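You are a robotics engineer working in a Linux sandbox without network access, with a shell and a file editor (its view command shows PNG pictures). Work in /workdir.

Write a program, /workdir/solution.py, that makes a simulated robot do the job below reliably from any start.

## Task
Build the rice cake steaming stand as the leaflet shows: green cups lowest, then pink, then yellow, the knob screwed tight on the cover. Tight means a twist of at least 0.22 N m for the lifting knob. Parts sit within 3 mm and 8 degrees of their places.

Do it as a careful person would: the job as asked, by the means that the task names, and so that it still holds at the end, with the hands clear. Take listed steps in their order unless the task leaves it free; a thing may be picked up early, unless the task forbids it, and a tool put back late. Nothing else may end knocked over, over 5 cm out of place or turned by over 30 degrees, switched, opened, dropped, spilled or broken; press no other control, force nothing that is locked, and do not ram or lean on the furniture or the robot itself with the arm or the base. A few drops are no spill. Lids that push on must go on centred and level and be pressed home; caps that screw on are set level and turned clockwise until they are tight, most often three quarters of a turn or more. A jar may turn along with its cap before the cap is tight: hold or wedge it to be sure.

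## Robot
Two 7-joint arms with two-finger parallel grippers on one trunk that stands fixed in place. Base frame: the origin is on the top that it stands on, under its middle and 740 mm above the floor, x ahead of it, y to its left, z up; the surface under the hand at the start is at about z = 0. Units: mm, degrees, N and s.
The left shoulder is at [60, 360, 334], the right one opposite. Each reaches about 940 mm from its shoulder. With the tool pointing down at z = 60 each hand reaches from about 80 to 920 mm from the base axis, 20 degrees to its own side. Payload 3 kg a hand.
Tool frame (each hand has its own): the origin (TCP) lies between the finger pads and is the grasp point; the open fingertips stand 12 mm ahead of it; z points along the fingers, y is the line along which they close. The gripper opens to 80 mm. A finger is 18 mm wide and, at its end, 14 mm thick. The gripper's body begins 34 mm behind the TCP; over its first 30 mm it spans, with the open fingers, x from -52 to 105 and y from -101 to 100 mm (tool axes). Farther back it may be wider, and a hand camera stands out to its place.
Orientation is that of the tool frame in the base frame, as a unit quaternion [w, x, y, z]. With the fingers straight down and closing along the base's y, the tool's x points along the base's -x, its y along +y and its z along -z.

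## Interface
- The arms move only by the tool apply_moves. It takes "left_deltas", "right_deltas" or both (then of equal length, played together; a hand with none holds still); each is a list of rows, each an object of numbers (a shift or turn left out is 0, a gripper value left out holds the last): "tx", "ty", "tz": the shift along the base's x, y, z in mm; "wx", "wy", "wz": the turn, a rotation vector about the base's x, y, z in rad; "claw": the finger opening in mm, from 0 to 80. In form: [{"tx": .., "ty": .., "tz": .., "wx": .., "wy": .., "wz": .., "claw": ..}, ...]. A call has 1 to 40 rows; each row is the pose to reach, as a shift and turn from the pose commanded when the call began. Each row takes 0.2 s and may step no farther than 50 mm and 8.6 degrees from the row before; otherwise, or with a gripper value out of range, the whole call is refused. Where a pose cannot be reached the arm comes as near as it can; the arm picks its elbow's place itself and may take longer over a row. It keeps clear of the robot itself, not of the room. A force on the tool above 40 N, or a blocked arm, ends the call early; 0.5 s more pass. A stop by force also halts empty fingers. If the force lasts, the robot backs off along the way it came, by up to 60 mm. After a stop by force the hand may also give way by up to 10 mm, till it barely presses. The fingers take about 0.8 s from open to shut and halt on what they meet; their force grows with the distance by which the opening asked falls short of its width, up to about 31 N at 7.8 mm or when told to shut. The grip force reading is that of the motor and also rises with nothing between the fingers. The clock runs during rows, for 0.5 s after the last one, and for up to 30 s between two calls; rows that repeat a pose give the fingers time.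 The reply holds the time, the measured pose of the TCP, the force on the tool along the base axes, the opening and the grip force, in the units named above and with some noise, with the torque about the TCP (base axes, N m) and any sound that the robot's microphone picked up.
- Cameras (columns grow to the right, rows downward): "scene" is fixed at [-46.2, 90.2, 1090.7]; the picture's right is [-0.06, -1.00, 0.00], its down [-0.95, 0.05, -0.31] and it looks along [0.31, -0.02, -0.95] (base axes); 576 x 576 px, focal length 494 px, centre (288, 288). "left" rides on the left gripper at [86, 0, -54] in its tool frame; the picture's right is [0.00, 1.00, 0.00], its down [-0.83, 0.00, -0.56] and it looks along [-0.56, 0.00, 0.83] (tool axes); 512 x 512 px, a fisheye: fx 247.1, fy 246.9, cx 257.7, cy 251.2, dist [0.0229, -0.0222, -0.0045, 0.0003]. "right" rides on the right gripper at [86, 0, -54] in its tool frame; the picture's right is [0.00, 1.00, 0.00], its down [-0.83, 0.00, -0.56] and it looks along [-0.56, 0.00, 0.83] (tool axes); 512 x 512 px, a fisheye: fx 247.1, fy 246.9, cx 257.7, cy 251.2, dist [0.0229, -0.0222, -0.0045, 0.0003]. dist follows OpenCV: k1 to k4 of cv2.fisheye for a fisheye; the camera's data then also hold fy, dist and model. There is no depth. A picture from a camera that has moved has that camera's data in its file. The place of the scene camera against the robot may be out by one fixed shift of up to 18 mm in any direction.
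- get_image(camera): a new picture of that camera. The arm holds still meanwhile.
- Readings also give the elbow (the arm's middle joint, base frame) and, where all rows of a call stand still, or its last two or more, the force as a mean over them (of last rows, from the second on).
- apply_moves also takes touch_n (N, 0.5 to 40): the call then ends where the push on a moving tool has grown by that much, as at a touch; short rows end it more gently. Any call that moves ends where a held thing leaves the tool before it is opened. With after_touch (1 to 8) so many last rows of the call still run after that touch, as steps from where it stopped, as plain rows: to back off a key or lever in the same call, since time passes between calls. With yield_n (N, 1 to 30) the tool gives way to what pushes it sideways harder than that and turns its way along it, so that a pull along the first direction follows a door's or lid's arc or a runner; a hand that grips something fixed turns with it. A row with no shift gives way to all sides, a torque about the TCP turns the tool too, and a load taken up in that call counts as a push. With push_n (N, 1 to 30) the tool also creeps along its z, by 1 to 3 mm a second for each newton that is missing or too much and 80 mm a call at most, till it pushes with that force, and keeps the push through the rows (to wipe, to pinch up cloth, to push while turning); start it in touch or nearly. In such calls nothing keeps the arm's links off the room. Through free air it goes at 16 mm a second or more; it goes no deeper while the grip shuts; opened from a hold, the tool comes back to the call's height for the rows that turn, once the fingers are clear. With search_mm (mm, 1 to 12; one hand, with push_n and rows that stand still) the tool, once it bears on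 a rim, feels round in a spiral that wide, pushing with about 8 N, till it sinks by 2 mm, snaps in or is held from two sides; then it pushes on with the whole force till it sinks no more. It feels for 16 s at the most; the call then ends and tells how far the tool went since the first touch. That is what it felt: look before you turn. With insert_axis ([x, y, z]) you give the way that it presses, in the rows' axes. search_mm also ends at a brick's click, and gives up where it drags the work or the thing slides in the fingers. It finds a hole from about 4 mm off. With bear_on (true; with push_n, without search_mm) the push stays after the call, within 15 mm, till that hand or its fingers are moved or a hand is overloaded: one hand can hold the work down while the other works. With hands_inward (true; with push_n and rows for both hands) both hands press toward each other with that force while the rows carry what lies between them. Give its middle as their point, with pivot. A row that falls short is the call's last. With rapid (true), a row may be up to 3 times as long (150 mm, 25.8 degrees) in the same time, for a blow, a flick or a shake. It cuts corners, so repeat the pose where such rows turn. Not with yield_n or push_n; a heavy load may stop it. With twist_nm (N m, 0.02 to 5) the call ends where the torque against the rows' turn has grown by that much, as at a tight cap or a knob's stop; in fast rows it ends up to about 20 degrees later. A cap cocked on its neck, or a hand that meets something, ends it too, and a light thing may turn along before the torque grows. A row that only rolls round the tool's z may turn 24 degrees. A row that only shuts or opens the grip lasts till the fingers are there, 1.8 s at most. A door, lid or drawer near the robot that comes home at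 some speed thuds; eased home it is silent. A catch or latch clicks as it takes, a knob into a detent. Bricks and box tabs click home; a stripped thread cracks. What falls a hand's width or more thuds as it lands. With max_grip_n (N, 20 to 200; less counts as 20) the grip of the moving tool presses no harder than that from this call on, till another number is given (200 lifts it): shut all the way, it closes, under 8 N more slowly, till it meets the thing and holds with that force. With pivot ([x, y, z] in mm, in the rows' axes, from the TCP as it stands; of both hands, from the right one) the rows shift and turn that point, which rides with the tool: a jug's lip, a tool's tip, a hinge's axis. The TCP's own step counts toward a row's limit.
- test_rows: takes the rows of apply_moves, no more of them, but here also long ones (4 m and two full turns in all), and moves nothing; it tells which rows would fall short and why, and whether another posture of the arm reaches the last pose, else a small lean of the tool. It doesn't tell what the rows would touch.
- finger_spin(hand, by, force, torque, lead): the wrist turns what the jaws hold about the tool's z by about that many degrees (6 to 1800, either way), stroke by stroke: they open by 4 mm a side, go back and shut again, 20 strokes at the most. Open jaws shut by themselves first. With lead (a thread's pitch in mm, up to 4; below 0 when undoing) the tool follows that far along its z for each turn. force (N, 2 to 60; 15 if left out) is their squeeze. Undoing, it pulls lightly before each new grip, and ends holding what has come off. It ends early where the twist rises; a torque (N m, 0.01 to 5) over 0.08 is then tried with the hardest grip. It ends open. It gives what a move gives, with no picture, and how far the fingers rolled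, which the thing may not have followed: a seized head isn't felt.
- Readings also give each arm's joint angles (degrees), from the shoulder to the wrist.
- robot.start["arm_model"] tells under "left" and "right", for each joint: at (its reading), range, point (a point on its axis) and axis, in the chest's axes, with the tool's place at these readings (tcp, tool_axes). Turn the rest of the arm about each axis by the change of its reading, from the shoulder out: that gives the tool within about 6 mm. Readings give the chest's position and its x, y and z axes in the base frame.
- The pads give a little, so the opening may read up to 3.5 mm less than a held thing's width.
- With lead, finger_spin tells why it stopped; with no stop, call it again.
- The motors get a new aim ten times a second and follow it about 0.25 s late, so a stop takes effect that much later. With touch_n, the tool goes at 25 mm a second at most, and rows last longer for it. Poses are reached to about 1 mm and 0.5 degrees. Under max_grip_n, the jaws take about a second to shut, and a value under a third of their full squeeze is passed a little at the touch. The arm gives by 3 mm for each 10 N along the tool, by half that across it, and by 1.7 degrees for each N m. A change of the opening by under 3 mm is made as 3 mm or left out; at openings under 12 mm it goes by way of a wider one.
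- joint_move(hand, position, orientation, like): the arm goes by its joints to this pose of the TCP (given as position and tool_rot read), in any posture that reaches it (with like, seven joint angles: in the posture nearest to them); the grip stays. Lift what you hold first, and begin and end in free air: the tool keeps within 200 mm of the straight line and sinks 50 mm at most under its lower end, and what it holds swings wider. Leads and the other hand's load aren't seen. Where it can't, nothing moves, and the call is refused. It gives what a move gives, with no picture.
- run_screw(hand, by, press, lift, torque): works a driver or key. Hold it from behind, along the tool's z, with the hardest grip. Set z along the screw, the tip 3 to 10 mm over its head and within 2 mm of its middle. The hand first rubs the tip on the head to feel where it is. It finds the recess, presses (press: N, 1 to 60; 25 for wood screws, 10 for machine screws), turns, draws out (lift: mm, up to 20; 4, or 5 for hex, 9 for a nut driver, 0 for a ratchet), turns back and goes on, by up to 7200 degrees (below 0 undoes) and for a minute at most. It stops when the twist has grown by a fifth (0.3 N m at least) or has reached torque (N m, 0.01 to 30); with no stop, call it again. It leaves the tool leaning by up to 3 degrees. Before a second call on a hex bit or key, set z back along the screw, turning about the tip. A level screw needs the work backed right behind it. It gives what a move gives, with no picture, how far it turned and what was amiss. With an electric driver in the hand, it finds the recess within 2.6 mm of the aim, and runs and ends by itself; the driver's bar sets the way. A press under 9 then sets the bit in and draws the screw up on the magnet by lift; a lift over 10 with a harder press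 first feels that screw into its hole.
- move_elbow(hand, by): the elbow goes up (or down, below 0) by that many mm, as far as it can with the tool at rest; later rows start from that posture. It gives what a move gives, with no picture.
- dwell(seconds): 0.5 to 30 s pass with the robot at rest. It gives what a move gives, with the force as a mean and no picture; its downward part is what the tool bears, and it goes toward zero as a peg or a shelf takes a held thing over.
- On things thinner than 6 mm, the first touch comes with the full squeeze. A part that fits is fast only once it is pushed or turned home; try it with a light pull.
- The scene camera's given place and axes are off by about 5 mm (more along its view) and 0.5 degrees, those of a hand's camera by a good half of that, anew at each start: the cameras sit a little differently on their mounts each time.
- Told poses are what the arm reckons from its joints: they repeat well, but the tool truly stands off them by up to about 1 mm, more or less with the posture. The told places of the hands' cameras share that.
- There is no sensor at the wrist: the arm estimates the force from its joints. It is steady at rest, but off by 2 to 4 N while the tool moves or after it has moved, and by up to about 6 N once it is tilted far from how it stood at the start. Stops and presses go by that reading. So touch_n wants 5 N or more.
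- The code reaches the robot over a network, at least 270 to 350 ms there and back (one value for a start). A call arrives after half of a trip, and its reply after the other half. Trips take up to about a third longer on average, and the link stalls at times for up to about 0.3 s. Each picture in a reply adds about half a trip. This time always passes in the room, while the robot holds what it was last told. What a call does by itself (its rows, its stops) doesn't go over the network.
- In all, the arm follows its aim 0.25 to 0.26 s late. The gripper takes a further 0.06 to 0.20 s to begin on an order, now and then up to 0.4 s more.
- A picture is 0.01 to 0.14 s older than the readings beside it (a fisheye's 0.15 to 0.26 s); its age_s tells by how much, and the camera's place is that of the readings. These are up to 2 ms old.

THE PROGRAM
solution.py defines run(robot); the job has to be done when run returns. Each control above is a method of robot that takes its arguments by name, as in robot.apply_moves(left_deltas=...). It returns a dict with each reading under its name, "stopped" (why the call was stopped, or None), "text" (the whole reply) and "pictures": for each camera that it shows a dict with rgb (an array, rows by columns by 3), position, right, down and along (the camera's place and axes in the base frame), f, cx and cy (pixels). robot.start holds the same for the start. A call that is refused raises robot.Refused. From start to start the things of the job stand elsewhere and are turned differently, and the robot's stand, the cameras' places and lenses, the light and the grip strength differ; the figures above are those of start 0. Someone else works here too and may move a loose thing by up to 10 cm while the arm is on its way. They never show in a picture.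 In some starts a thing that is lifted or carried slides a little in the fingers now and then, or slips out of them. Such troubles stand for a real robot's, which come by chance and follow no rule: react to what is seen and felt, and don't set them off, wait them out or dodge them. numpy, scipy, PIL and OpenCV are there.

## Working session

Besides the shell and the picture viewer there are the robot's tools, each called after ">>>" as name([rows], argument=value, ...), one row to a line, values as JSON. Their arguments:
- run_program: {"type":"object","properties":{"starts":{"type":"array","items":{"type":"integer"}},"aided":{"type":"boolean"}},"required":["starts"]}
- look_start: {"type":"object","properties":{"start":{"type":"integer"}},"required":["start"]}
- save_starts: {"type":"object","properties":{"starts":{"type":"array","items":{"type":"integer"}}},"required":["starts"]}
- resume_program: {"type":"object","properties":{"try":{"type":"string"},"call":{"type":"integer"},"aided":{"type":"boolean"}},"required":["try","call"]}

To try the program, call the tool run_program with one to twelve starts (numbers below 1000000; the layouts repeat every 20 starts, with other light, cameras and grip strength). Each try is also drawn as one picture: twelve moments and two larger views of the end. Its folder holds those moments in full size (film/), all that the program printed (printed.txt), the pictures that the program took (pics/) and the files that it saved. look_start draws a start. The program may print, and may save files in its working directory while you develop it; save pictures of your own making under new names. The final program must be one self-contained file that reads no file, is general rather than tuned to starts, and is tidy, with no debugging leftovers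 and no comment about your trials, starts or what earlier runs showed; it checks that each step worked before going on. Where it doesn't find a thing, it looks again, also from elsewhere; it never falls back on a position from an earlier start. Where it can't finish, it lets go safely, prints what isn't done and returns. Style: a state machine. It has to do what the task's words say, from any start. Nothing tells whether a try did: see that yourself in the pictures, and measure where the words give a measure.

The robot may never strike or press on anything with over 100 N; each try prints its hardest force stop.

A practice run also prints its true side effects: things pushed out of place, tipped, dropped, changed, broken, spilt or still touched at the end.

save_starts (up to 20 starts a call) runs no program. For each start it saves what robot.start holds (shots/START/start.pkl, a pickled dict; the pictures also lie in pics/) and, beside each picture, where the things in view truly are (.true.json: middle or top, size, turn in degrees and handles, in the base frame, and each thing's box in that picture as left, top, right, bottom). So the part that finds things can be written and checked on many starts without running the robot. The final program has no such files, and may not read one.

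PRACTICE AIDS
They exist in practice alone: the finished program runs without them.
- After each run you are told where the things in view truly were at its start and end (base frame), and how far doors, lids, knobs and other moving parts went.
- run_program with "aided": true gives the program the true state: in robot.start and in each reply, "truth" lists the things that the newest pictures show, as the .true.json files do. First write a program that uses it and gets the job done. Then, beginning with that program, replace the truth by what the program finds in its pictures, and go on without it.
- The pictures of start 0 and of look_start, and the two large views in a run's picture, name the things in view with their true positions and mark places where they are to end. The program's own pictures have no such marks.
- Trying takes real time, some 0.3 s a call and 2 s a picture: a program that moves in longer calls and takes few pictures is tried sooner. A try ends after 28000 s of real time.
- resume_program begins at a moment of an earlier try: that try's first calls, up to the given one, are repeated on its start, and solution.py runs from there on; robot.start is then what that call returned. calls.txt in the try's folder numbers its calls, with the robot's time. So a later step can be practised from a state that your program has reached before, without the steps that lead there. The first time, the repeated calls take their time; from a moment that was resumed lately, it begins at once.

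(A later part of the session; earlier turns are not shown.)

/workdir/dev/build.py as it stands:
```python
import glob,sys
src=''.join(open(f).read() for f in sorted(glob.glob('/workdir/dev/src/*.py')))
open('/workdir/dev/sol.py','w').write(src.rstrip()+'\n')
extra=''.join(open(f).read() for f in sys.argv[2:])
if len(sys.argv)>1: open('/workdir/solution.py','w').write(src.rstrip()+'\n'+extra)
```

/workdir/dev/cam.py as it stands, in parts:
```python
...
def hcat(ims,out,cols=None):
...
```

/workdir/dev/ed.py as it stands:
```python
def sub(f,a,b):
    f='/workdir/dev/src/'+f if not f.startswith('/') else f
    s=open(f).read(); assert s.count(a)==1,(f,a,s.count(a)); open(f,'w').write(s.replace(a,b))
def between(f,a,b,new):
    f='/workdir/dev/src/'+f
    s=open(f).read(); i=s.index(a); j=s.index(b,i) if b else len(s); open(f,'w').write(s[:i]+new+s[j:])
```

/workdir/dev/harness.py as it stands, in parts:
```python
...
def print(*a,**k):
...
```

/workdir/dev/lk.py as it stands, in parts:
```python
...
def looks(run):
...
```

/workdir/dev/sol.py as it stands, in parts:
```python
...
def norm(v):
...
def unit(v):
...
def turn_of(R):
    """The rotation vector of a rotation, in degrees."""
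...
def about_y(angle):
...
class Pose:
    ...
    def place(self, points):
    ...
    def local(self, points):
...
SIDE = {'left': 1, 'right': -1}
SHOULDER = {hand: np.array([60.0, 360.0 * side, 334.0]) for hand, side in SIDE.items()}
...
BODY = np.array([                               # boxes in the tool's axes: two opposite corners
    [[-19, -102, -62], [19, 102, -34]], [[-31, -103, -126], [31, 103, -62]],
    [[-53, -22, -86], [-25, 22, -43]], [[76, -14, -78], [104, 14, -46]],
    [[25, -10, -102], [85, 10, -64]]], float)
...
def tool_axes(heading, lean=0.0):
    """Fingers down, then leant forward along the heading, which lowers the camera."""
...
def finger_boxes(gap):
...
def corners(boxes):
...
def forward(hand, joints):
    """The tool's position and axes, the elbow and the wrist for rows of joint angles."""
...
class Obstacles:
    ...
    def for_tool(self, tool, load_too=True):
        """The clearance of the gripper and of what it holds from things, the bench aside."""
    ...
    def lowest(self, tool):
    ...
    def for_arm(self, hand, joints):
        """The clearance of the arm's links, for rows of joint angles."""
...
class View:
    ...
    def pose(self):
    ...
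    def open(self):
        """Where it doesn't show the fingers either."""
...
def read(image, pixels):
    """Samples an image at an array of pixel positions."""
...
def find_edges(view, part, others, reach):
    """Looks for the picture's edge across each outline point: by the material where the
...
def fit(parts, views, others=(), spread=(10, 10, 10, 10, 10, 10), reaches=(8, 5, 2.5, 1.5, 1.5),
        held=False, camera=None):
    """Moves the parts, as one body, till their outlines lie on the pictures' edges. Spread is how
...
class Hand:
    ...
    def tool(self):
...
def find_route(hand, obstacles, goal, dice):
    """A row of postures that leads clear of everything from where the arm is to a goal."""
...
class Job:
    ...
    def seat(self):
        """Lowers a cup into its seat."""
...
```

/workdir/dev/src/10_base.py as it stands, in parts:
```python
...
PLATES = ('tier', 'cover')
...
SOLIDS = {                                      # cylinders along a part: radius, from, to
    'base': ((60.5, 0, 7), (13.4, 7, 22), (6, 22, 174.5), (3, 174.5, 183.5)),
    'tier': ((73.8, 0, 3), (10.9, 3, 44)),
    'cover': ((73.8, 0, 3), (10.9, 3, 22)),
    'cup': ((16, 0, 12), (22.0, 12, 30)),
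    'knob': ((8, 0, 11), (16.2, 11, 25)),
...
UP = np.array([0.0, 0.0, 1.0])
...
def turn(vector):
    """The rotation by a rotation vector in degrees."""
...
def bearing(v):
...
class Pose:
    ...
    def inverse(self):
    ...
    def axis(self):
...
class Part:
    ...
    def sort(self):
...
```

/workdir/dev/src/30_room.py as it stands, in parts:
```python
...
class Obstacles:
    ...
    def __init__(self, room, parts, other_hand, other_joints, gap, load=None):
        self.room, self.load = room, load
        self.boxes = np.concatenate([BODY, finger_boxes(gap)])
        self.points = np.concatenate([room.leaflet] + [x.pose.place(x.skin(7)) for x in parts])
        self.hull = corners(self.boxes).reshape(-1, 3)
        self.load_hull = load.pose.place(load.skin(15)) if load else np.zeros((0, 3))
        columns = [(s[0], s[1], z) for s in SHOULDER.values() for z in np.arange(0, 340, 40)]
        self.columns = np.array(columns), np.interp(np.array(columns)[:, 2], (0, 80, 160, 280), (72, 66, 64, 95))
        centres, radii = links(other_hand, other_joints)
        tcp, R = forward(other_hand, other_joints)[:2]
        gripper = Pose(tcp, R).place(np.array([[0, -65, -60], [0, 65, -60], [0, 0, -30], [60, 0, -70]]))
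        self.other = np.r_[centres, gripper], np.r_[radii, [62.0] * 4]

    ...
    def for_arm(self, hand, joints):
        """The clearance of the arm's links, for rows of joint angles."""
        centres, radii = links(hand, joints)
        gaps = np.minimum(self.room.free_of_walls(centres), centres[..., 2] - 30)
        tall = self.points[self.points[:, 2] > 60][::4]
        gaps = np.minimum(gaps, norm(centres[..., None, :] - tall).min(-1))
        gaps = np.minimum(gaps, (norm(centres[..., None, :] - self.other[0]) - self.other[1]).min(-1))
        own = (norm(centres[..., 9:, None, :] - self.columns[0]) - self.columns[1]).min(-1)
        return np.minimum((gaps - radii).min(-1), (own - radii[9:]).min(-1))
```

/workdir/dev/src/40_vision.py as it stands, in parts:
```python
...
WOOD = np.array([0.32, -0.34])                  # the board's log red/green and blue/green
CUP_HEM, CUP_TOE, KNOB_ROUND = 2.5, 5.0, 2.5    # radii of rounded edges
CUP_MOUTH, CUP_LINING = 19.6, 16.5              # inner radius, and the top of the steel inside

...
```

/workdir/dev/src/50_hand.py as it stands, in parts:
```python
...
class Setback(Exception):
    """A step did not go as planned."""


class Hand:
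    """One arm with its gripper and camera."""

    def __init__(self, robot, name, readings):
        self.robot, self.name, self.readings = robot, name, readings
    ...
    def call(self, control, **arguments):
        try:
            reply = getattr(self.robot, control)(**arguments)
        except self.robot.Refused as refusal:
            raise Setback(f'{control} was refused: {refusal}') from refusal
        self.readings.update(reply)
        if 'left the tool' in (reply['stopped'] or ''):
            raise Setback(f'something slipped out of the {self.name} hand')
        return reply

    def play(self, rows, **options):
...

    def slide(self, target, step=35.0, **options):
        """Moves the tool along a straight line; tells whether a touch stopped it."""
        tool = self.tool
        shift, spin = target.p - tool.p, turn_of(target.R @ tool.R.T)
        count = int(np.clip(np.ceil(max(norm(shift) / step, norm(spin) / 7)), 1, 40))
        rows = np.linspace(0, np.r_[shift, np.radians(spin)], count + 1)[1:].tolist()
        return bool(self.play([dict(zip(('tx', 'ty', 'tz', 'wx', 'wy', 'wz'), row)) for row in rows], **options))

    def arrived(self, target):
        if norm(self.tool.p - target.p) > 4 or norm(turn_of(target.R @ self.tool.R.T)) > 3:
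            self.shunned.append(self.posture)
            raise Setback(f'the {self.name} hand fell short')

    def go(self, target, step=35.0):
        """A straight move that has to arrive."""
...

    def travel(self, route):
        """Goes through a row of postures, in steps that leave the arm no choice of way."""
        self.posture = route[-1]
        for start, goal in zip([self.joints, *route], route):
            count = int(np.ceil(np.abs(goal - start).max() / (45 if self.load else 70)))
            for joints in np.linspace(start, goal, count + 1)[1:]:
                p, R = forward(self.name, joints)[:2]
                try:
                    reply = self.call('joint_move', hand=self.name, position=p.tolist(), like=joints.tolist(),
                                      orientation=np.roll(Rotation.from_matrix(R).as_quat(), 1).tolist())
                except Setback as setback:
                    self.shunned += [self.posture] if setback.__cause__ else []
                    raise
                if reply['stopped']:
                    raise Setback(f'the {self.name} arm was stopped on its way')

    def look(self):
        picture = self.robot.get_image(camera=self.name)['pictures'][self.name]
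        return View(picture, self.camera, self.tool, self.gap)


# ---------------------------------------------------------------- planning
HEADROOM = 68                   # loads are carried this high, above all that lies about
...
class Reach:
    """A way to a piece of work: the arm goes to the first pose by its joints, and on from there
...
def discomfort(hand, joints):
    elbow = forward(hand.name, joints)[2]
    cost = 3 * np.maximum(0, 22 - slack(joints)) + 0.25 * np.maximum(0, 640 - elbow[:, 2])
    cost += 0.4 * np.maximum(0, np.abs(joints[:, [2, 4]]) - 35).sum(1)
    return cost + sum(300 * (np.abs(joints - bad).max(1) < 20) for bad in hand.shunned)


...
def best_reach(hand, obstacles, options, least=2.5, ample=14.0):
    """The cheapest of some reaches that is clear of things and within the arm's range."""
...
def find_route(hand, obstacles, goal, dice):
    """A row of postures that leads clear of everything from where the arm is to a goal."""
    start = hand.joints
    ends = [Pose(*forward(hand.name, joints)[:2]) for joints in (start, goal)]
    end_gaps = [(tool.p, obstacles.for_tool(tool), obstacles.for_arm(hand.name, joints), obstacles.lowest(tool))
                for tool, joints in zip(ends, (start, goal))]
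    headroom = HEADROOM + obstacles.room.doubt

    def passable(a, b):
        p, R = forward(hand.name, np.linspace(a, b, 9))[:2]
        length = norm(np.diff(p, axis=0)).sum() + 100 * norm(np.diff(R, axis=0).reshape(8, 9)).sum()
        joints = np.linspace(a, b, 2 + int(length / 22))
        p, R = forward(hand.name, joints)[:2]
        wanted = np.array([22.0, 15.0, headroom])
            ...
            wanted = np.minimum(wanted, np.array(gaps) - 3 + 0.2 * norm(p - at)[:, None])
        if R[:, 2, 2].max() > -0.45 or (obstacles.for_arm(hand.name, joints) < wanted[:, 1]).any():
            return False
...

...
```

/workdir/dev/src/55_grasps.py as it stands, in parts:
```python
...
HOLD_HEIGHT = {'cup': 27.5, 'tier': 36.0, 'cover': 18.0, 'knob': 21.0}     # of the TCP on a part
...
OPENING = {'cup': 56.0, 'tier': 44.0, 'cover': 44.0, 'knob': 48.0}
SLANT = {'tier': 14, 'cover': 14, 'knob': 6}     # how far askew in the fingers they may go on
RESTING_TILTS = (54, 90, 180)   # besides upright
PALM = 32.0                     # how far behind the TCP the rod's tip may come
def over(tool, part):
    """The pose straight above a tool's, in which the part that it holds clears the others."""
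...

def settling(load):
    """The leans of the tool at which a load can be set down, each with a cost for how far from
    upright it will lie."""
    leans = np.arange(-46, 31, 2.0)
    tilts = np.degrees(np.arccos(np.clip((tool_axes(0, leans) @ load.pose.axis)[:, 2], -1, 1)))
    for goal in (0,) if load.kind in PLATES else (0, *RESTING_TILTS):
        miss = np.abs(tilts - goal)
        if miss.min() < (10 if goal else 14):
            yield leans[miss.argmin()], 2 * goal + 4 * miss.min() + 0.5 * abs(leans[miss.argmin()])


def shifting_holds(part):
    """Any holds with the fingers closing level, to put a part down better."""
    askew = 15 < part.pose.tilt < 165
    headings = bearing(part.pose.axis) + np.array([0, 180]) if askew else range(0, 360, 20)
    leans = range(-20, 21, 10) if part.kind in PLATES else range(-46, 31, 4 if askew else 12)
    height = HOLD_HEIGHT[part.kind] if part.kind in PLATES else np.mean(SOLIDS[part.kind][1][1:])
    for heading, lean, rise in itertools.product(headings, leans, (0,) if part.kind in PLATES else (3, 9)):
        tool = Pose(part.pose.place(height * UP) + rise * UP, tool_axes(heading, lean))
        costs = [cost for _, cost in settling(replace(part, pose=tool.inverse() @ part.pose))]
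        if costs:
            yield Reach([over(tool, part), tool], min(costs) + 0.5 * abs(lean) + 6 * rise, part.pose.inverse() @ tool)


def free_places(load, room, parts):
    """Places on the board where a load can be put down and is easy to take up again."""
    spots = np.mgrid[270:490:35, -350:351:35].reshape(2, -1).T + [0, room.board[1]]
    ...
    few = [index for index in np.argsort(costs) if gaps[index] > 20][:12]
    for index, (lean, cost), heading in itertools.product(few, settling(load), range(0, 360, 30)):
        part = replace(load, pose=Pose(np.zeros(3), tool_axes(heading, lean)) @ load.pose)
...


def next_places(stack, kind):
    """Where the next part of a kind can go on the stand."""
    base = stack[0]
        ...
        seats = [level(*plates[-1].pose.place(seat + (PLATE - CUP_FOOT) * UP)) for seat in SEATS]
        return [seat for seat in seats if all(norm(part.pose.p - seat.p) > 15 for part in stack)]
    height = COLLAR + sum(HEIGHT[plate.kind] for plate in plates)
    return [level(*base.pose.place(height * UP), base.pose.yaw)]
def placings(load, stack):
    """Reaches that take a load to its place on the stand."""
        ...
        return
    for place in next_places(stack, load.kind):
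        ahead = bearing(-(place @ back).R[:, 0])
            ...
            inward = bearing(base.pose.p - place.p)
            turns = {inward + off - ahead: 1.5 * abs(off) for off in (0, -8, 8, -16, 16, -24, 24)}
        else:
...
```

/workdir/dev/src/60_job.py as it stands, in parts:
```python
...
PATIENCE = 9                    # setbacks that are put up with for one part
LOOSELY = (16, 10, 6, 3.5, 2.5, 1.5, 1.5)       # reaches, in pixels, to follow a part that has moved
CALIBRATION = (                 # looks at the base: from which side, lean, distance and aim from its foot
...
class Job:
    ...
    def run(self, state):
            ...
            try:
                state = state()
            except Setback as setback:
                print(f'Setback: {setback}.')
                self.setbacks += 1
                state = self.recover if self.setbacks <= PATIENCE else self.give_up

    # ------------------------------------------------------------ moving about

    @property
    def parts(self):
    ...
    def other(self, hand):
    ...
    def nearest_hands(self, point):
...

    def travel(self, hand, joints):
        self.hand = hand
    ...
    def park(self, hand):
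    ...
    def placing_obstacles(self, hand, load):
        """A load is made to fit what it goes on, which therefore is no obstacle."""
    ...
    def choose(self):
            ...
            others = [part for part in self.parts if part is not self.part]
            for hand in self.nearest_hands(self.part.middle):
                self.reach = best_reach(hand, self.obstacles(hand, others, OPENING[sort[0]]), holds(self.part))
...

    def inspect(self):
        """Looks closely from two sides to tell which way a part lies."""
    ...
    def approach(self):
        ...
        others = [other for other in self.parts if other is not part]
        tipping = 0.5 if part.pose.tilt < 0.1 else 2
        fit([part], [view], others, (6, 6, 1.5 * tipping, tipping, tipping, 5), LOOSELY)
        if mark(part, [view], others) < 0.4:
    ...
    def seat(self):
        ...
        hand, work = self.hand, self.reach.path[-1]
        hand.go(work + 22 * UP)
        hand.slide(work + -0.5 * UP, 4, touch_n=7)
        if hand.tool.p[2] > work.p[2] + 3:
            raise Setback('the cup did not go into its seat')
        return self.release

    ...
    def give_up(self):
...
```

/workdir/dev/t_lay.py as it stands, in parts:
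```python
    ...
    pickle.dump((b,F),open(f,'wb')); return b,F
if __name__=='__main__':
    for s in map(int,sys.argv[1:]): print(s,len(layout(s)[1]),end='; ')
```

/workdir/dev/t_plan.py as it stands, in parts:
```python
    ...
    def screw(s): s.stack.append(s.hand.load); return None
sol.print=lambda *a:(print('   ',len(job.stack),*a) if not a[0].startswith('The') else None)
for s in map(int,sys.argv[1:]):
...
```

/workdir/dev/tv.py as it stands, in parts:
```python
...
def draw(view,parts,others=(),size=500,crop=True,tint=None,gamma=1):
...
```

```bash
cd /workdir/dev; cat > t_self.py <<'EOF'
from sol import *
import re,glob,ast
def feats(h,q,gap=56):
    q=np.array(q,float); p,R,e,w=forward(h,q); T=Pose(p,R); S=SHOULDER[h]
    hull=T.place(corners(np.concatenate([BODY,finger_boxes(gap)])).reshape(-1,3))
    d=norm(hull[:,:2]-S[:2]); k=d.argmin()
    fl=[p-R[:,2]*z for z in (150,207)]
    def seg(P,a,b):
        t=np.clip((P-a)@(b-a)/((b-a)@(b-a)),0,1); return norm(P-a-np.multiply.outer(t,b-a))
    return f'hull {d[k]:.0f} z{hull[k,2]:.0f} box{k//8} | flange {[round(seg(x,S*[1,1,0],S)) for x in fl]} z{fl[1][2]:.0f} wrist {seg(w,S*[1,1,0],S):.0f} z{w[2]:.0f} | upper: hull {seg(hull,S,e).min():.0f} fl {seg(fl[1],S,e):.0f} w {seg(w,S,e):.0f} | fore: hull {seg(hull,e,w).min():.0f} tilt {180-T.tilt:.0f}'
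if __name__=='__main__':
  print('boundary',feats('right',[15,12,-25,158,154,-27,-25],80)); print('boundary',feats('left',[96,-20,-69,168,128,-23,-74],80))
  ok=[]
  for f in glob.glob('/workdir/runs/011*/log.txt'):
    h='r'
    for l in open(f):
        l=re.sub(r'np.float64\(([^)]*)\)',r'\1',l)
        m=re.match(r'\d+ \d+s (joint|apply) ([lr]) .* -> \[.*?\] (\[.*?\])',l)
        if m:
            h={'l':'left','r':'right'}[m[2]]; q=ast.literal_eval(m[3])
            ok.append((h,q))
        m=re.search(r"REFUSED.*'position': (\[.*?\]), 'like': (\[.*?\])",l)
        if m:
            p,q=ast.literal_eval(m[1]),ast.literal_eval(m[2]); hh=min(SIDE,key=lambda h:norm(forward(h,q)[0]-p))
            print('REF',f[-9:-8],l.split()[0],hh[0],np.round(p).astype(int).tolist(),feats(hh,q))
  for h,q in sorted(ok,key=lambda x:float(feats(*x).split()[8].strip('[,')))[:8]: print('ok',q,feats(h,q))
  for h,q in sorted(ok,key=lambda x:float(feats(*x).split()[1]))[:8]: print('ok',q,feats(h,q))
EOF
sed -i "s/float(feats(\*x).split()\[8\].strip('\[,'))/float(feats(*x).split()[6].strip('[,'))/" t_self.py; python3 t_self.py
```

```text
boundary hull 95 z172 box1 | flange [213, 222] z297 wrist 296 z268 | upper: hull 146 fl 218 w 295 | fore: hull 109 tilt 21
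boundary hull 128 z229 box1 | flange [202, 198] z319 wrist 247 z324 | upper: hull 165 fl 197 w 246 | fore: hull 83 tilt 5
REF 9 56 l [282, 2, 260] hull 270 z265 box1 | flange [320, 290] z399 wrist 295 z430 | upper: hull 278 fl 289 w 288 | fore: hull 97 tilt 47
REF 9 60 l [300, -62, 304] hull 354 z326 box4 | flange [395, 371] z452 wrist 340 z449 | upper: hull 354 fl 355 w 324 | fore: hull 85 tilt 44
REF 9 61 l [326, -34, 287] hull 346 z315 box4 | flange [383, 357] z437 wrist 336 z441 | upper: hull 346 fl 346 w 321 | fore: hull 93 tilt 44
REF 9 62 l [331, -19, 401] hull 333 z404 box4 | flange [383, 361] z521 wrist 327 z512 | upper: hull 341 fl 352 w 314 | fore: hull 101 tilt 54
REF 9 63 l [326, -34, 287] hull 346 z315 box4 | flange [383, 357] z437 wrist 336 z441 | upper: hull 346 fl 346 w 321 | fore: hull 93 tilt 44
REF 9 168 l [434, 299, 146] hull 230 z217 box1 | flange [318, 295] z335 wrist 328 z345 | upper: hull 258 fl 286 w 315 | fore: hull 106 tilt 24
REF 9 169 l [434, 299, 145] hull 229 z216 box1 | flange [318, 294] z334 wrist 328 z344 | upper: hull 258 fl 286 w 315 | fore: hull 106 tilt 24
REF 9 219 r [199, -468, 102] hull 86 z171 box1 | flange [204, 218] z293 wrist 293 z262 | upper: hull 147 fl 214 w 294 | fore: hull 107 tilt 22
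REF 9 235 r [199, -467, 102] hull 80 z171 box1 | flange [200, 213] z293 wrist 283 z261 | upper: hull 142 fl 210 w 287 | fore: hull 106 tilt 22
REF 9 250 r [199, -468, 102] hull 85 z171 box1 | flange [204, 217] z294 wrist 285 z261 | upper: hull 147 fl 213 w 288 | fore: hull 105 tilt 22
REF 9 267 r [199, -467, 102] hull 80 z171 box1 | flange [199, 212] z294 wrist 276 z261 | upper: hull 141 fl 209 w 281 | fore: hull 105 tilt 22
REF 9 284 r [199, -467, 102] hull 86 z171 box1 | flange [204, 217] z294 wrist 278 z261 | upper: hull 147 fl 213 w 283 | fore: hull 106 tilt 22
REF 9 302 r [200, -468, 102] hull 80 z171 box1 | flange [200, 213] z293 wrist 270 z260 | upper: hull 142 fl 209 w 276 | fore: hull 105 tilt 22
REF 9 318 r [199, -468, 102] hull 83 z141 box0 | flange [206, 221] z288 wrist 297 z252 | upper: hull 148 fl 217 w 299 | fore: hull 108 tilt 26
REF 9 337 r [199, -468, 102] hull 81 z171 box1 | flange [201, 213] z293 wrist 294 z287 | upper: hull 142 fl 210 w 291 | fore: hull 84 tilt 22
REF 9 441 r [248, -351, 102] hull 89 z170 box1 | flange [209, 219] z293 wrist 283 z261 | upper: hull 145 fl 215 w 286 | fore: hull 105 tilt 22
REF 9 457 r [248, -351, 102] hull 85 z170 box1 | flange [203, 212] z293 wrist 279 z262 | upper: hull 140 fl 210 w 283 | fore: hull 107 tilt 22
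REF 9 474 r [248, -351, 102] hull 88 z171 box1 | flange [208, 218] z293 wrist 288 z262 | upper: hull 144 fl 215 w 290 | fore: hull 106 tilt 22
REF 9 492 r [248, -351, 102] hull 92 z171 box1 | flange [212, 224] z293 wrist 290 z261 | upper: hull 149 fl 219 w 292 | fore: hull 105 tilt 22
REF 9 508 r [248, -351, 102] hull 89 z171 box1 | flange [208, 219] z294 wrist 274 z261 | upper: hull 145 fl 215 w 279 | fore: hull 105 tilt 22
REF 9 523 r [248, -351, 102] hull 86 z170 box1 | flange [203, 213] z293 wrist 264 z260 | upper: hull 140 fl 210 w 271 | fore: hull 105 tilt 22
REF 0 130 r [280, 232, 132] hull 560 z204 box1 | flange [675, 691] z324 wrist 615 z355 | upper: hull 425 fl 480 w 393 | fore: hull 120 tilt 22
REF 2 103 r [208, -482, 102] hull 90 z171 box1 | flange [209, 220] z294 wrist 294 z264 | upper: hull 145 fl 216 w 295 | fore: hull 109 tilt 22
REF 2 178 l [244, 321, 110] hull 113 z172 box1 | flange [188, 188] z317 wrist 240 z317 | upper: hull 149 fl 186 w 240 | fore: hull 83 tilt 0
REF 2 195 l [244, 320, 110] hull 89 z188 box3 | flange [188, 188] z317 wrist 241 z317 | upper: hull 162 fl 187 w 241 | fore: hull 85 tilt 0
REF 2 212 l [244, 320, 110] hull 100 z172 box1 | flange [188, 188] z317 wrist 242 z317 | upper: hull 140 fl 187 w 242 | fore: hull 105 tilt 0
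REF 2 229 l [244, 320, 110] hull 97 z156 box3 | flange [187, 187] z317 wrist 263 z317 | upper: hull 165 fl 187 w 262 | fore: hull 84 tilt 0
REF 2 247 l [244, 320, 110] hull 88 z188 box3 | flange [188, 188] z317 wrist 241 z317 | upper: hull 162 fl 187 w 241 | fore: hull 97 tilt 0
REF 2 267 l [244, 320, 110] hull 84 z188 box3 | flange [188, 188] z317 wrist 240 z317 | upper: hull 160 fl 186 w 240 | fore: hull 85 tilt 0
REF 2 284 l [244, 320, 110] hull 131 z196 box2 | flange [188, 188] z317 wrist 242 z317 | upper: hull 166 fl 187 w 242 | fore: hull 107 tilt 0
REF 2 302 l [243, 320, 110] hull 112 z156 box3 | flange [187, 188] z317 wrist 240 z317 | upper: hull 151 fl 186 w 240 | fore: hull 116 tilt 0
REF 2 319 l [244, 320, 110] hull 113 z172 box1 | flange [188, 188] z317 wrist 269 z317 | upper: hull 149 fl 187 w 267 | fore: hull 106 tilt 0
REF 2 335 l [244, 320, 110] hull 100 z236 box1 | flange [188, 188] z317 wrist 264 z317 | upper: hull 140 fl 187 w 262 | fore: hull 86 tilt 0
ok [-26, 0, 2, 161, -158, -25, 23] hull 99 z181 box1 | flange [203, 206] z325 wrist 286 z314 | upper: hull 138 fl 201 w 281 | fore: hull 108 tilt 10
ok [-21, -1, -3, 161, -159, -25, 26] hull 99 z183 box1 | flange [203, 205] z328 wrist 286 z319 | upper: hull 135 fl 201 w 281 | fore: hull 109 tilt 9
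ok [-39, 16, 8, 161, -143, -11, 1] hull 99 z108 box1 | flange [204, 207] z252 wrist 269 z237 | upper: hull 193 fl 221 w 281 | fore: hull 105 tilt 10
ok [-39, 16, 8, 161, -143, -11, 1] hull 99 z108 box1 | flange [204, 207] z252 wrist 269 z237 | upper: hull 193 fl 221 w 281 | fore: hull 105 tilt 10
ok [-25, -22, 3, 174, 126, -2, 56] hull 180 z248 box1 | flange [204, 179] z337 wrist 213 z357 | upper: hull 199 fl 179 w 213 | fore: hull 88 tilt 27
ok [-117, 11, 95, 162, 149, -22, -34] hull 99 z171 box1 | flange [207, 207] z316 wrist 280 z315 | upper: hull 140 fl 204 w 277 | fore: hull 106 tilt 0
ok [-84, 28, 7, 158, -134, -16, -3] hull 89 z98 box1 | flange [208, 218] z218 wrist 264 z185 | upper: hull 203 fl 241 w 295 | fore: hull 105 tilt 22
ok [-56, 12, 43, 167, 118, -9, 7] hull 101 z112 box1 | flange [209, 209] z257 wrist 240 z257 | upper: hull 187 fl 222 w 251 | fore: hull 105 tilt 0
ok [-84, 28, 7, 158, -134, -16, -3] hull 89 z98 box1 | flange [208, 218] z218 wrist 264 z185 | upper: hull 203 fl 241 w 295 | fore: hull 105 tilt 22
ok [-86, 28, 8, 158, -134, -15, -4] hull 90 z95 box1 | flange [209, 218] z218 wrist 264 z185 | upper: hull 206 fl 242 w 295 | fore: hull 105 tilt 22
ok [-86, 29, 74, 157, 160, -28, 78] hull 91 z172 box1 | flange [211, 223] z295 wrist 305 z288 | upper: hull 147 fl 218 w 300 | fore: hull 84 tilt 22
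ok [-69, 11, -3, 160, -144, -29, 13] hull 91 z171 box1 | flange [209, 219] z294 wrist 283 z262 | upper: hull 144 fl 215 w 286 | fore: hull 105 tilt 22
ok [-68, 36, 56, 155, 147, -20, 89] hull 93 z111 box1 | flange [214, 226] z233 wrist 303 z231 | upper: hull 196 fl 240 w 308 | fore: hull 87 tilt 23
ok [-68, 36, 56, 155, 147, -20, 89] hull 93 z111 box1 | flange [214, 226] z233 wrist 303 z231 | upper: hull 196 fl 240 w 308 | fore: hull 87 tilt 23
ok [-74, 11, 2, 160, -144, -28, 14] hull 93 z169 box1 | flange [210, 219] z293 wrist 283 z262 | upper: hull 146 fl 216 w 286 | fore: hull 106 tilt 22
ok [-89, 35, 80, 158, 149, -30, 91] hull 95 z172 box1 | flange [214, 226] z295 wrist 301 z296 | upper: hull 150 fl 220 w 295 | fore: hull 87 tilt 22
```

```bash
cd /workdir/dev; cat > t_cup.py <<'EOF'
from lk import *
import collections
res=collections.defaultdict(list); ims=[]
for run in ['011_start0','011_start2','011_start19']:
    L=looks(run); print(run,*[f'{np.round(h.camera.mount.p,1)} {np.round(turn_of(h.camera.mount.R),2)}' for h in L[-1].job.hands.values()])
    for v in L:
        if v.state!='approach' or v.job.part.kind!='cup' or v.job.part.pose.tilt>1: continue
        p=v.job.part; others=[o for o in v.job.parts if o is not p]
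        fit([p],[v],others,(6,6,.01,.01,.01,5),(6,3.5,2.5,1.5,1.5))
        t=min(v.truth,key=lambda x:norm(np.array(x['centre'])-p.middle)); res['err'].append(np.r_[(p.middle-t['centre'])@v.tool.R@about_y(-22)])
        pts,pl=find_edges(v,p,others,2.5); e=(pl*(pts-v.pose.p)).sum(1); loc=p.pose.local(pts); o=unit(loc*[1,1,0]); dr=-e*np.sign((pl*o).sum(1)); near=o@unit((v.pose.p-p.pose.p)*[1,1,0])
        for l,d,n in zip(loc,dr,near):
            r=norm(l[:2]); nm='mouth' if r<20 and l[2]>29 else 'rim' if l[2]>29.4 else 'toe' if l[2]<6 else 'foot' if l[2]<11.5 else 'hem' if abs(r-22)>.001 else 'flank'
            res[nm,'near' if n>.5 else 'far' if n<-.5 else 'side'].append(d)
        if len(ims)<3 and v.n%3==0: ims.append(draw(v,[p],others,size=420))
print(np.round(np.mean(res['err'],0),2),np.round(np.std(res.pop('err'),0),2))
for k in sorted(res): print(k,len(res[k]),np.round(np.percentile(res[k],[25,50,75]),2))
hcat(ims,'/tmp/a.png')
EOF
python3 t_cup.py
```

```text
011_start0 [1.8 1.9 2. ] [-0.13  0.07  0.12] [ 0.5 -0.6 12.5] [-0.03 -0.04 -0.08]
011_start2 [ 1.1 -1.4  3.9] [ 0.08 -0.01  0.24] [ 0.7  2.7 -4. ] [ 0.21  0.36 -0.18]
011_start19 [-0.3 -3.9  5.3] [0.21 0.29 0.05] [-4.1  0.5 -4.7] [ 0.16 -0.08 -0.05]
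[ 0.42 -0.35 -0.24] [0.3  0.6  0.46]
('flank', 'side') 284 [-0.73 -0.3  -0.06]
('hem', 'near') 416 [-0.42 -0.23  0.05]
('hem', 'side') 104 [-0.78 -0.35 -0.15]
('mouth', 'far') 312 [-0.53 -0.41 -0.3 ]
('mouth', 'near') 305 [-0.06  0.1   0.35]
('mouth', 'side') 309 [-0.47 -0.32 -0.13]
('rim', 'far') 416 [-0.15 -0.02  0.1 ]
('rim', 'side') 300 [-0.35 -0.15 -0.01]
('toe', 'near') 277 [-1.05 -0.83 -0.16]
```

View /tmp/a.png

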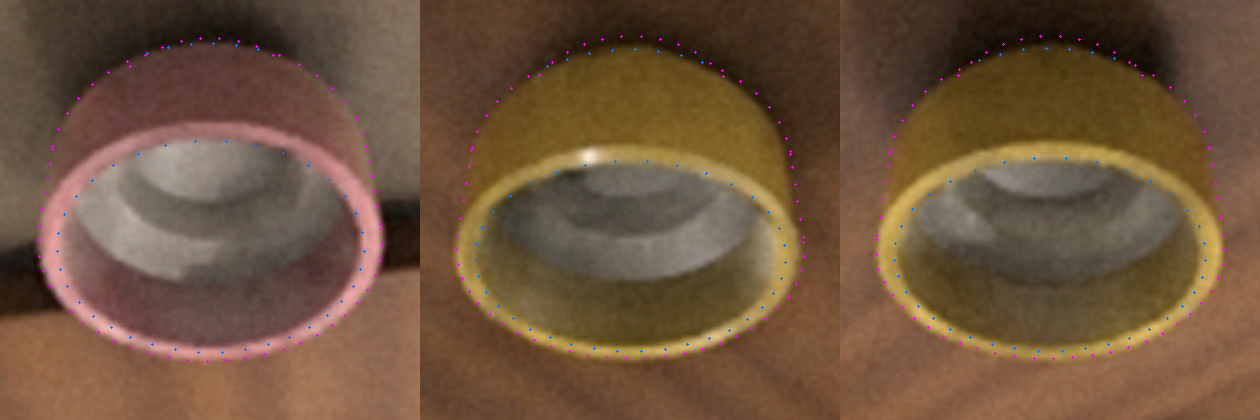

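```bash
cd /workdir/dev; python3 - <<'EOF'
from ed import *
sub('10_base.py',"'cup': ((16, 0, 12), (22.0, 12, 30))","'cup': ((15.5, 0, 12), (21.85, 12, 30))")
sub('40_vision.py','CUP_HEM, CUP_TOE, KNOB_ROUND = 2.5, 5.0, 2.5','CUP_HEM, CUP_TOE, KNOB_ROUND = 2.5, 6.0, 2.5')
sub('40_vision.py','CUP_MOUTH, CUP_LINING = 19.6','CUP_MOUTH, CUP_LINING = 19.35')
sub('30_room.py',"(0, 80, 160, 280), (72, 66, 64, 95))","(0, 100, 170, 240, 320), (84, 84, 94, 110, 143))")
sub('30_room.py',"for z in np.arange(0, 340, 40)]","for z in np.arange(0, 340, 20)]")
sub('30_room.py',"(0, 100, 170, 240, 320), (84, 84, 94, 110, 143))","(100, 170, 260, 320), (84, 92, 92, 110))")
sub('30_room.py',"own = (norm(centres[..., 9:, None, :] - self.columns[0]) - self.columns[1]).min(-1)","own = (norm(centres[..., 9:, None, :] - self.columns[0]) - self.columns[1]).min(-1) - 33")
sub('50_hand.py',"""    cost += 0.4 * np.maximum(0, np.abs(joints[:, [2, 4]]) - 35).sum(1)
""","""    cost += 0.4 * np.maximum(0, np.abs(joints[:, [2, 4]]) - 35).sum(1) + np.maximum(0, np.abs(joints[:, 4]) - 90)
""")
between('50_hand.py','    def slide(self','    def arrived','''    def follow(self, poses, **options):
        """Moves the tool through a row of poses; tells whether a touch stopped it."""
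        tool = self.tool
        rows = [np.r_[pose.p - tool.p, np.radians(turn_of(pose.R @ tool.R.T))].tolist() for pose in poses]
        return bool(self.play([dict(zip(('tx', 'ty', 'tz', 'wx', 'wy', 'wz'), row)) for row in rows], **options))

    def slide(self, target, step=35.0, **options):
        """Moves the tool along a straight line; tells whether a touch stopped it."""
        tool = self.tool
        shift, spin = target.p - tool.p, turn_of(target.R @ tool.R.T)
        count = int(np.clip(np.ceil(max(norm(shift) / step, norm(spin) / 7)), 1, 40))
        return self.follow([Pose(tool.p + share * shift, turn(share * spin) @ tool.R)
                            for share in np.arange(1, count + 1) / count], **options)

''')
between('50_hand.py','    def travel(self','    def look','''    def travel(self, route):
        """Goes through a row of postures, in steps that leave the arm no choice of way."""
        self.posture = route[-1]
        for start, goal in zip([self.joints, *route], route):
            count = int(np.ceil(np.abs(goal - start).max() / (45 if self.load else 70)))
            for joints in np.linspace(start, goal, count + 1)[1:]:
                self.assume(joints)

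    def assume(self, joints):
        """Goes to a posture near by: by the joints or, where that is refused, by the tool's way there."""
        goal = Pose(*forward(self.name, joints)[:2])
        try:
            stopped = self.call('joint_move', hand=self.name, position=goal.p.tolist(), like=joints.tolist(),
                                orientation=np.roll(Rotation.from_matrix(goal.R).as_quat(), 1).tolist())['stopped']
        except Refusal:
            stopped = self.follow(map(Pose, *forward(self.name, np.linspace(self.joints, joints, 29)[1:])[:2]))
        if stopped:
            raise Setback(f'the {self.name} arm was stopped on its way')
        self.arrived(goal)

''')
sub('50_hand.py','''    """A step did not go as planned."""

''','''    """A step did not go as planned."""


class Refusal(Setback):
    """The robot would not make a move."""

''')
sub('50_hand.py',"raise Setback(f'{control} was refused: {refusal}')","raise Refusal(f'{control} was refused: {refusal}')")
sub('50_hand.py',"""        if R[:, 2, 2].max() > -0.45 or""","""        if R[:, 2, 2].max() > steepest or""")
sub('50_hand.py',"""    headroom = HEADROOM + obstacles.room.doubt
""","""    headroom = HEADROOM + obstacles.room.doubt
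    steepest = max(-0.8 if hand.load else -0.45, *(tool.axis[2] + 0.1 for tool in ends))
""")
between('55_grasps.py','def settling','def free_places','''def settling(load):
    """The leans of the tool at which a load can be set down, each with the tilt at which it will
    come to rest and a cost."""
    leans = np.arange(-50, 33, 2.0)
    tilts = np.degrees(np.arccos(np.clip((tool_axes(0, leans) @ load.pose.axis)[:, 2], -1, 1)))
    for goal, leeway in RESTING_TILTS.items():
        miss = np.abs(tilts - goal)
        if miss.min() < leeway and (goal == 0 or load.kind not in PLATES):
            yield leans[miss.argmin()], goal, 2 * goal + 4 * miss.min() + 0.5 * abs(leans[miss.argmin()])


def shifting_holds(part):
    """Any holds with the fingers closing level, to put a part down better."""
    askew = 15 < part.pose.tilt < 165
    headings = bearing(part.pose.axis) + np.array([0, 180]) if askew else range(0, 360, 20)
    leans = range(-20, 21, 10) if part.kind in PLATES else range(-50, 33, 4 if askew else 8)
    height = HOLD_HEIGHT[part.kind] if part.kind in PLATES else np.mean(SOLIDS[part.kind][1][1:])
    for heading, lean, rise in itertools.product(headings, leans, (0,) if part.kind in PLATES else (3, 9)):
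        tool = Pose(part.pose.place(height * UP) + rise * UP, tool_axes(heading, lean))
        costs = [cost + 400 * (tilt > max(0, part.pose.tilt - 20))
                 for _, tilt, cost in settling(replace(part, pose=tool.inverse() @ part.pose))]
        if costs:
            yield Reach([over(tool, part), tool], min(costs) + 0.5 * abs(lean) + 6 * rise, part.pose.inverse() @ tool)


''')
sub('55_grasps.py',"for index, (lean, cost), heading","for index, (lean, _, cost), heading")
sub('55_grasps.py',"RESTING_TILTS = (54, 90, 180)   # besides upright","RESTING_TILTS = {0: 14, 54: 14, 90: 22, 180: 30}     # each with the error from which a part settles there")
sub('60_job.py','''            try:
                state = state()
            except Setback as setback:
                print(f'Setback: {setback}.')
                self.setbacks += 1
                state = self.recover if self.setbacks <= PATIENCE else self.give_up
''','''            try:
                state = state()
            except Setback as setback:
                print(f'Setback: {setback}.')
                self.setbacks += 1
                state = self.recover
            if self.setbacks > PATIENCE:
                return self.give_up()
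''')
between('60_job.py','            for hand in self.nearest_hands(self.part.middle):','    def inspect','''            plans = []
            for hand in self.nearest_hands(self.part.middle):
                if not any(cost < EASY for cost, _, _ in plans):
                    reach = best_reach(hand, self.obstacles(hand, others, OPENING[sort[0]]), holds(self.part))
                    onward = reach and (reach if holds is shifting_holds else self.onward(hand, reach))
                    plans += [(reach.cost + onward.cost, hand, reach)] if onward else []
            if plans:
                _, hand, self.reach = min(plans, key=lambda plan: plan[0])
                self.park(self.other(hand))
                self.hand = hand
                return self.approach
        raise Setback(f'no {parts[0].name} can be reached')

    def onward(self, hand, reach):
        """The best reach to the stand for the part, once it is taken by another."""
        load = replace(self.part, pose=reach.aim.inverse())
        self.loose.remove(self.part)
        obstacles = self.placing_obstacles(hand, load)
        self.loose.append(self.part)
        return best_reach(hand, obstacles, placings(load, self.stack))

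''')
sub('60_job.py',"LOOSELY =","EASY = 110                      # a plan that costs more is compared with the other hand's\nLOOSELY =")
sub('60_job.py',"        tipping = 0.5 if part.pose.tilt < 0.1 else 2\n","        tipping = 0.1 if part.pose.tilt < 0.5 else 2\n")
between('60_job.py','        hand.go(work + 22 * UP)','        return self.release','''        hand.go(work + 22 * UP)
        if hand.slide(work + 4 * UP, 4, touch_n=8):
            raise Setback('the cup did not go into its seat')
        hand.slide(work + 0.5 * UP, 2, touch_n=6)
''')
EOF
python3 build.py; cat > /tmp/pl.sh <<'EOF'
cd /workdir/dev; for s in "$@"; do echo $s; done | OMP_NUM_THREADS=1 OPENBLAS_NUM_THREADS=1 xargs -P2 -n1 timeout 200 python3 t_plan.py
EOF
time bash /tmp/pl.sh 0 2 19 3 7 14 15 18
```

```text
0 18 48s calls 308 trav 6814 r50 r64 r30 r41 r52 l224 l155 r49 r26 r46 l22 r43 r62 r30 r34 l36 l34
    10 Setback: the right arm finds no clear way.
    11 Setback: the right arm finds no clear way.
2 18 71s calls 321 trav 7862 l63 l113 r43 r218 r64 l23 l88 r44 l87 r51 r89 r75 r62 l81 r39 l31 r26
    15 Setback: the left arm finds no clear way.
3 18 61s calls 360 trav 8649 r42 r43 r24 l113 r54 r123 r36 r22 l65 r44 l26 r47 r38 r48 l671[shift yellow cup [ 212.1 -354.    10.2] tilt 54.0 yaw 0.0] l63 l41 l242[shift knob [544.   45.7  18.1] tilt 94.0 yaw 0.8] r136
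    10 Setback: the right arm finds no clear way.
    10 Setback: the right arm finds no clear way.
    10 Setback: the right arm finds no clear way.
    10 Setback: the right arm finds no clear way.
    10 Setback: the right arm finds no clear way.
    10 Setback: the right arm finds no clear way.
    11 Setback: the right arm finds no clear way.
    11 Setback: the right arm finds no clear way.
19 18 90s calls 316 trav 7588 r48 l44 r43 r62 l113 l251 r41 r40 r239 r50 l18 r40 l77 l87 r38 l33 r29
    5 Setback: the left arm finds no clear way.
    5 Not done: green cup, tier, pink cup, pink cup, pink cup, pink cup, tier, yellow cup, yellow cup, yellow cup, yellow cup, cover, knob
7 5 72s calls 316 trav 7618 l199 r81 r34 r82 l101[shift green cup [ 283.  -179.4    8.5] tilt 40.0 yaw 0.0] l39[shift green cup [445. 278.  14.] tilt 0.0 yaw 30.0] l39[shift green cup [445. 278.  14.] tilt 0.0 yaw 30.0] l39[shift green cup [445. 278.  14.] tilt 0.0 yaw 30.0] l39[shift green cup [445. 278.  14.] tilt 0.0 yaw 30.0] l39[shift green cup [445. 278.  14.] tilt 0.0 yaw 30.0] l39[shift green cup [445. 278.  14.] tilt 0.0 yaw 30.0] l39[shift green cup [445. 278.  14.] tilt 0.0 yaw 30.0] l39[shift green cup [445. 278.  14.] tilt 0.0 yaw 30.0] l39[shift green cup [445. 278.  14.] tilt 0.0 yaw 30.0] l39[shift green cup [445. 278.  14.] tilt 0.0 yaw 30.0] l39[shift green cup [445. 278.  14.] tilt 0.0 yaw 30.0] l39[shift green cup [445. 278.  14.] tilt 0.0 yaw 30.0] l39[shift green cup [445. 278.  14.] tilt 0.0 yaw 30.0] l39[shift green cup [445. 278.  14.] tilt 0.0 yaw 30.0] l39[shift green cup [445. 278.  14.] tilt 0.0 yaw 30.0] l39[shift green cup [445. 278.  14.] tilt 0.0 yaw 30.0]
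    5 Setback: the left arm finds no clear way.
    6 Setback: the left arm finds no clear way.
    11 Setback: the left arm finds no clear way.
14 18 73s calls 381 trav 9419 r36 l58 r43 r122 l100 r105 r51 r25 r74 l703 l28 r75 l51 r52 r39 l32 l389[shift knob [613.5  10.6  25.7] tilt 179.3 yaw 29.3] l172[shift knob [420.7 162.8  34.1] tilt 99.4 yaw 0.1] l82[shift knob [418.9 163.9  21.1] tilt 55.4 yaw 0.1] l20
    5 Setback: no place was found to look from.
    5 Setback: no place was found to look from.
    5 Setback: no place was found to look from.
    5 Setback: no place was found to look from.
    5 Setback: no place was found to look from.
    5 Setback: no place was found to look from.
    5 Setback: no place was found to look from.
    5 Setback: no place was found to look from.
    5 Setback: no place was found to look from.
    5 Setback: no place was found to look from.
    5 Not done: green cup, tier, pink cup, pink cup, pink cup, pink cup, tier, yellow cup, yellow cup, yellow cup, yellow cup, cover, knob
15 5 18s calls 155 trav 5197 r58 r35 l55 r71
    10 Setback: the left arm finds no clear way.
    10 Setback: the left arm finds no clear way.
    10 Setback: the left arm finds no clear way.
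    10 Setback: the left arm finds no clear way.
    12 Setback: the right arm finds no clear way.
    12 Setback: the right arm finds no clear way.
    12 Setback: the right arm finds no clear way.
    12 Setback: the left arm finds no clear way.
18 18 104s calls 343 trav 8210 r51 r42 r45 r31 r75 l21 r47 r27 r42 l101 l188 r268 r30 r27 r44 l28 l27
real	5m17.142s
user	8m42.784s
sys	0m1.707s
```

```bash
cd /workdir/dev; python3 - <<'EOF'
from ed import *
sub('55_grasps.py',"""        return [seat for seat in seats if all(norm(part.pose.p - seat.p) > 15 for part in stack)]
""","""        seats.sort(key=lambda seat: min(norm(seat.p - shoulder) for shoulder in SHOULDER.values()))
        return [seat for seat in seats if all(norm(part.pose.p - seat.p) > 15 for part in stack)]
""")
sub('55_grasps.py','''"""Where the next part of a kind can go on the stand."""''','''"""Where the next part of a kind can go on the stand; of the seats, the most cramped comes first."""''')
sub('55_grasps.py',"    for place in next_places(stack, load.kind):","    for rank, place in enumerate(next_places(stack, load.kind)):")
sub('55_grasps.py',"turns = {inward + off - ahead: 1.5 * abs(off) for off in (0, -8, 8, -16, 16, -24, 24)}","turns = {inward + off - ahead: 1.5 * abs(off) + 300 * rank for off in range(-64, 65, 8)}")
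s=open('t_plan.py').read()
s=s.replace("sol.print=","""_fr=sol.find_route
def fr(hand,obstacles,goal,dice):
    t=time.time()
    try: return _fr(hand,obstacles,goal,dice)
    except Setback:
        pickle.dump((hand.name,hand.joints,hand.load,obstacles,goal),open(f'/tmp/rf_{s}_{len(job.stack)}_{hand.name}.pkl','wb')); raise
sol.find_route=fr
sol.print=""",1)
open('t_plan.py','w').write(s)
EOF
python3 build.py; rm -f /tmp/rf_*; time bash /tmp/pl.sh 7 19 18 14 | uniq -c | cut -c1-400; ls /tmp/rf_*
```

```text
      1     2 Setback: the right arm finds no clear way.
      1     3 Setback: the right arm finds no clear way.
      6     5 Setback: the left arm finds no clear way.
      1 7 18 79s calls 369 trav 9175 l199 r81 r43 r82 l129 l183 r42 r54 l59 r55 l27 r59 r40 l51 r41 l27 r125
      1     3 Setback: the left arm finds no clear way.
      5     7 Setback: the right arm finds no clear way.
      1     8 Setback: the right arm finds no clear way.
      1 19 18 96s calls 333 trav 8428 r48 l44 r37 r62 r107 l253 r41 r64 r229 r50 l21 r40 l77 l90 r38 l33 r29
     10     3 Setback: the right arm finds no clear way.
      1     3 Not done: green cup, green cup, green cup, tier, pink cup, pink cup, pink cup, pink cup, tier, yellow cup, yellow cup, yellow cup, yellow cup, cover, knob
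      1 14 3 21s calls 63 trav 1952 r36 r61
      1     5 Setback: the right arm finds no clear way.
      3     12 Setback: the right arm finds no clear way.
      7     12 Setback: the left arm finds no clear way.
      1     12 Not done: yellow cup, yellow cup, yellow cup, yellow cup, cover, knob
      1 18 12 75s calls 251 trav 6452 r51 r42 r52 r32 r80 l21 r47 r44 r42 l101 l207 l271
/tmp/rf_14_3_right.pkl
/tmp/rf_18_12_left.pkl
/tmp/rf_18_12_right.pkl
/tmp/rf_18_5_right.pkl
/tmp/rf_19_3_left.pkl
/tmp/rf_19_7_right.pkl
/tmp/rf_19_8_right.pkl
/tmp/rf_7_2_right.pkl
/tmp/rf_7_3_right.pkl
/tmp/rf_7_5_left.pkl
real	2m35.912s
user	4m22.510s
sys	0m0.939s
```

```bash
cd /workdir/dev; cat > t_rf.py <<'EOF'
from sol import *
import pickle,glob,types,time,sys
for f in sorted(glob.glob('/tmp/rf_*.pkl')):
    name,q0,load,ob,q1=pickle.load(open(f,'rb')); hand=types.SimpleNamespace(name=name,joints=q0,load=load,shunned=[])
    out=[]
    for seed in range(3):
        t=time.time()
        try: r=find_route(hand,ob,q1,np.random.default_rng(seed)); out.append(f'{len(r)}n {sum(np.abs(a-b).max() for a,b in zip([q0]+r,r)):.0f}deg {time.time()-t:.1f}s')
        except Setback: out.append(f'FAIL {time.time()-t:.1f}s')
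        hand.shunned=[]
    print(f[8:-4],load.kind if load else '',*out)
    if len(sys.argv)>1:
      for q in (q0,q1):
        T=Pose(*forward(name,q)[:2]); print('    ',np.round(q).astype(int).tolist(),np.round(T.p).astype(int).tolist(),f'tilt {180-T.tilt:.0f} tool {ob.for_tool(T):.0f} arm {ob.for_arm(name,q):.0f} low {ob.lowest(T):.0f}')
EOF
python3 t_rf.py v
```

```text
14_3_right  FAIL 1.0s FAIL 1.0s FAIL 1.0s
     [56, 8, 10, 168, 28, -19, -9] [272, -36, 99] tilt 22 tool 9 arm 33 low 85
     [12, -31, -31, 144, -16, 75, 8] [394, -499, 330] tilt 10 tool 166 arm 175 low 316
18_12_left cup FAIL 0.7s FAIL 0.5s FAIL 0.6s
     [-16, -13, 75, 163, -121, -2, -208] [188, 89, 102] tilt 22 tool 6 arm 3 low 74
     [65, -24, -22, 173, -59, 15, 66] [273, 86, 188] tilt 22 tool 16 arm 10 low 160
18_12_right  4n 289deg 4.0s FAIL 5.0s FAIL 5.8s
     [-51, -34, -21, 144, -13, 68, 11] [158, -727, 364] tilt 0 tool 36 arm 38 low 352
     [64, 21, 14, 127, -22, 58, -196] [188, 89, 104] tilt 26 tool 4 arm 6 low 90
18_5_right  2n 173deg 0.4s 2n 143deg 0.6s 2n 169deg 0.3s
     [95, 13, -23, 159, 31, -12, 0] [270, 18, 100] tilt 22 tool 9 arm 48 low 85
     [22, -5, -33, 165, 35, 32, -143] [369, -388, 102] tilt 22 tool 54 arm 51 low 87
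19_3_left  3n 190deg 0.4s 2n 210deg 0.9s 2n 202deg 0.8s
     [110, 20, -44, 145, -30, 10, 87] [271, -83, 100] tilt 22 tool 8 arm 43 low 85
     [-55, -31, -4, 145, -2, 67, 2] [250, 689, 364] tilt 0 tool 41 arm 64 low 352
19_7_right cup FAIL 4.4s FAIL 5.8s FAIL 5.5s
     [-15, 7, 35, 152, 26, 37, -142] [400, -191, 102] tilt 22 tool 52 arm 124 low 74
     [12, -2, 56, 154, 135, -10, -113] [271, -83, 143] tilt 22 tool 13 arm 61 low 116
19_8_right  3n 223deg 2.7s FAIL 1.9s 3n 215deg 1.3s
     [-27, 24, 99, 164, 85, -32, -67] [271, -83, 144] tilt 22 tool 13 arm 46 low 129
     [5, 0, 10, 157, 8, 44, -172] [361, -270, 102] tilt 22 tool 43 arm 95 low 87
7_2_right cup 3n 124deg 0.4s FAIL 0.9s 3n 160deg 1.4s
     [44, 26, 29, 126, 19, 32, -106] [187, 179, 101] tilt 22 tool 12 arm 35 low 74
     [50, 61, 37, 65, -33, 87, -174] [275, 288, 99] tilt 22 tool 8 arm 24 low 72
7_3_right  FAIL 0.6s FAIL 0.7s FAIL 0.8s
     [63, 56, 14, 65, -11, 82, -176] [275, 288, 100] tilt 22 tool 8 arm 20 low 85
     [31, 28, 13, 114, 3, 58, -158] [429, 26, 102] tilt 22 tool 43 arm 124 low 87
7_5_left  2n 195deg 1.9s FAIL 2.5s FAIL 2.4s
     [-75, -31, 0, 145, 0, 67, 0] [158, 727, 364] tilt 0 tool 181 arm 106 low 352
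     [68, 37, 0, 97, 0, 67, -39] [283, -197, 105] tilt 21 tool 49 arm 16 low 82
```

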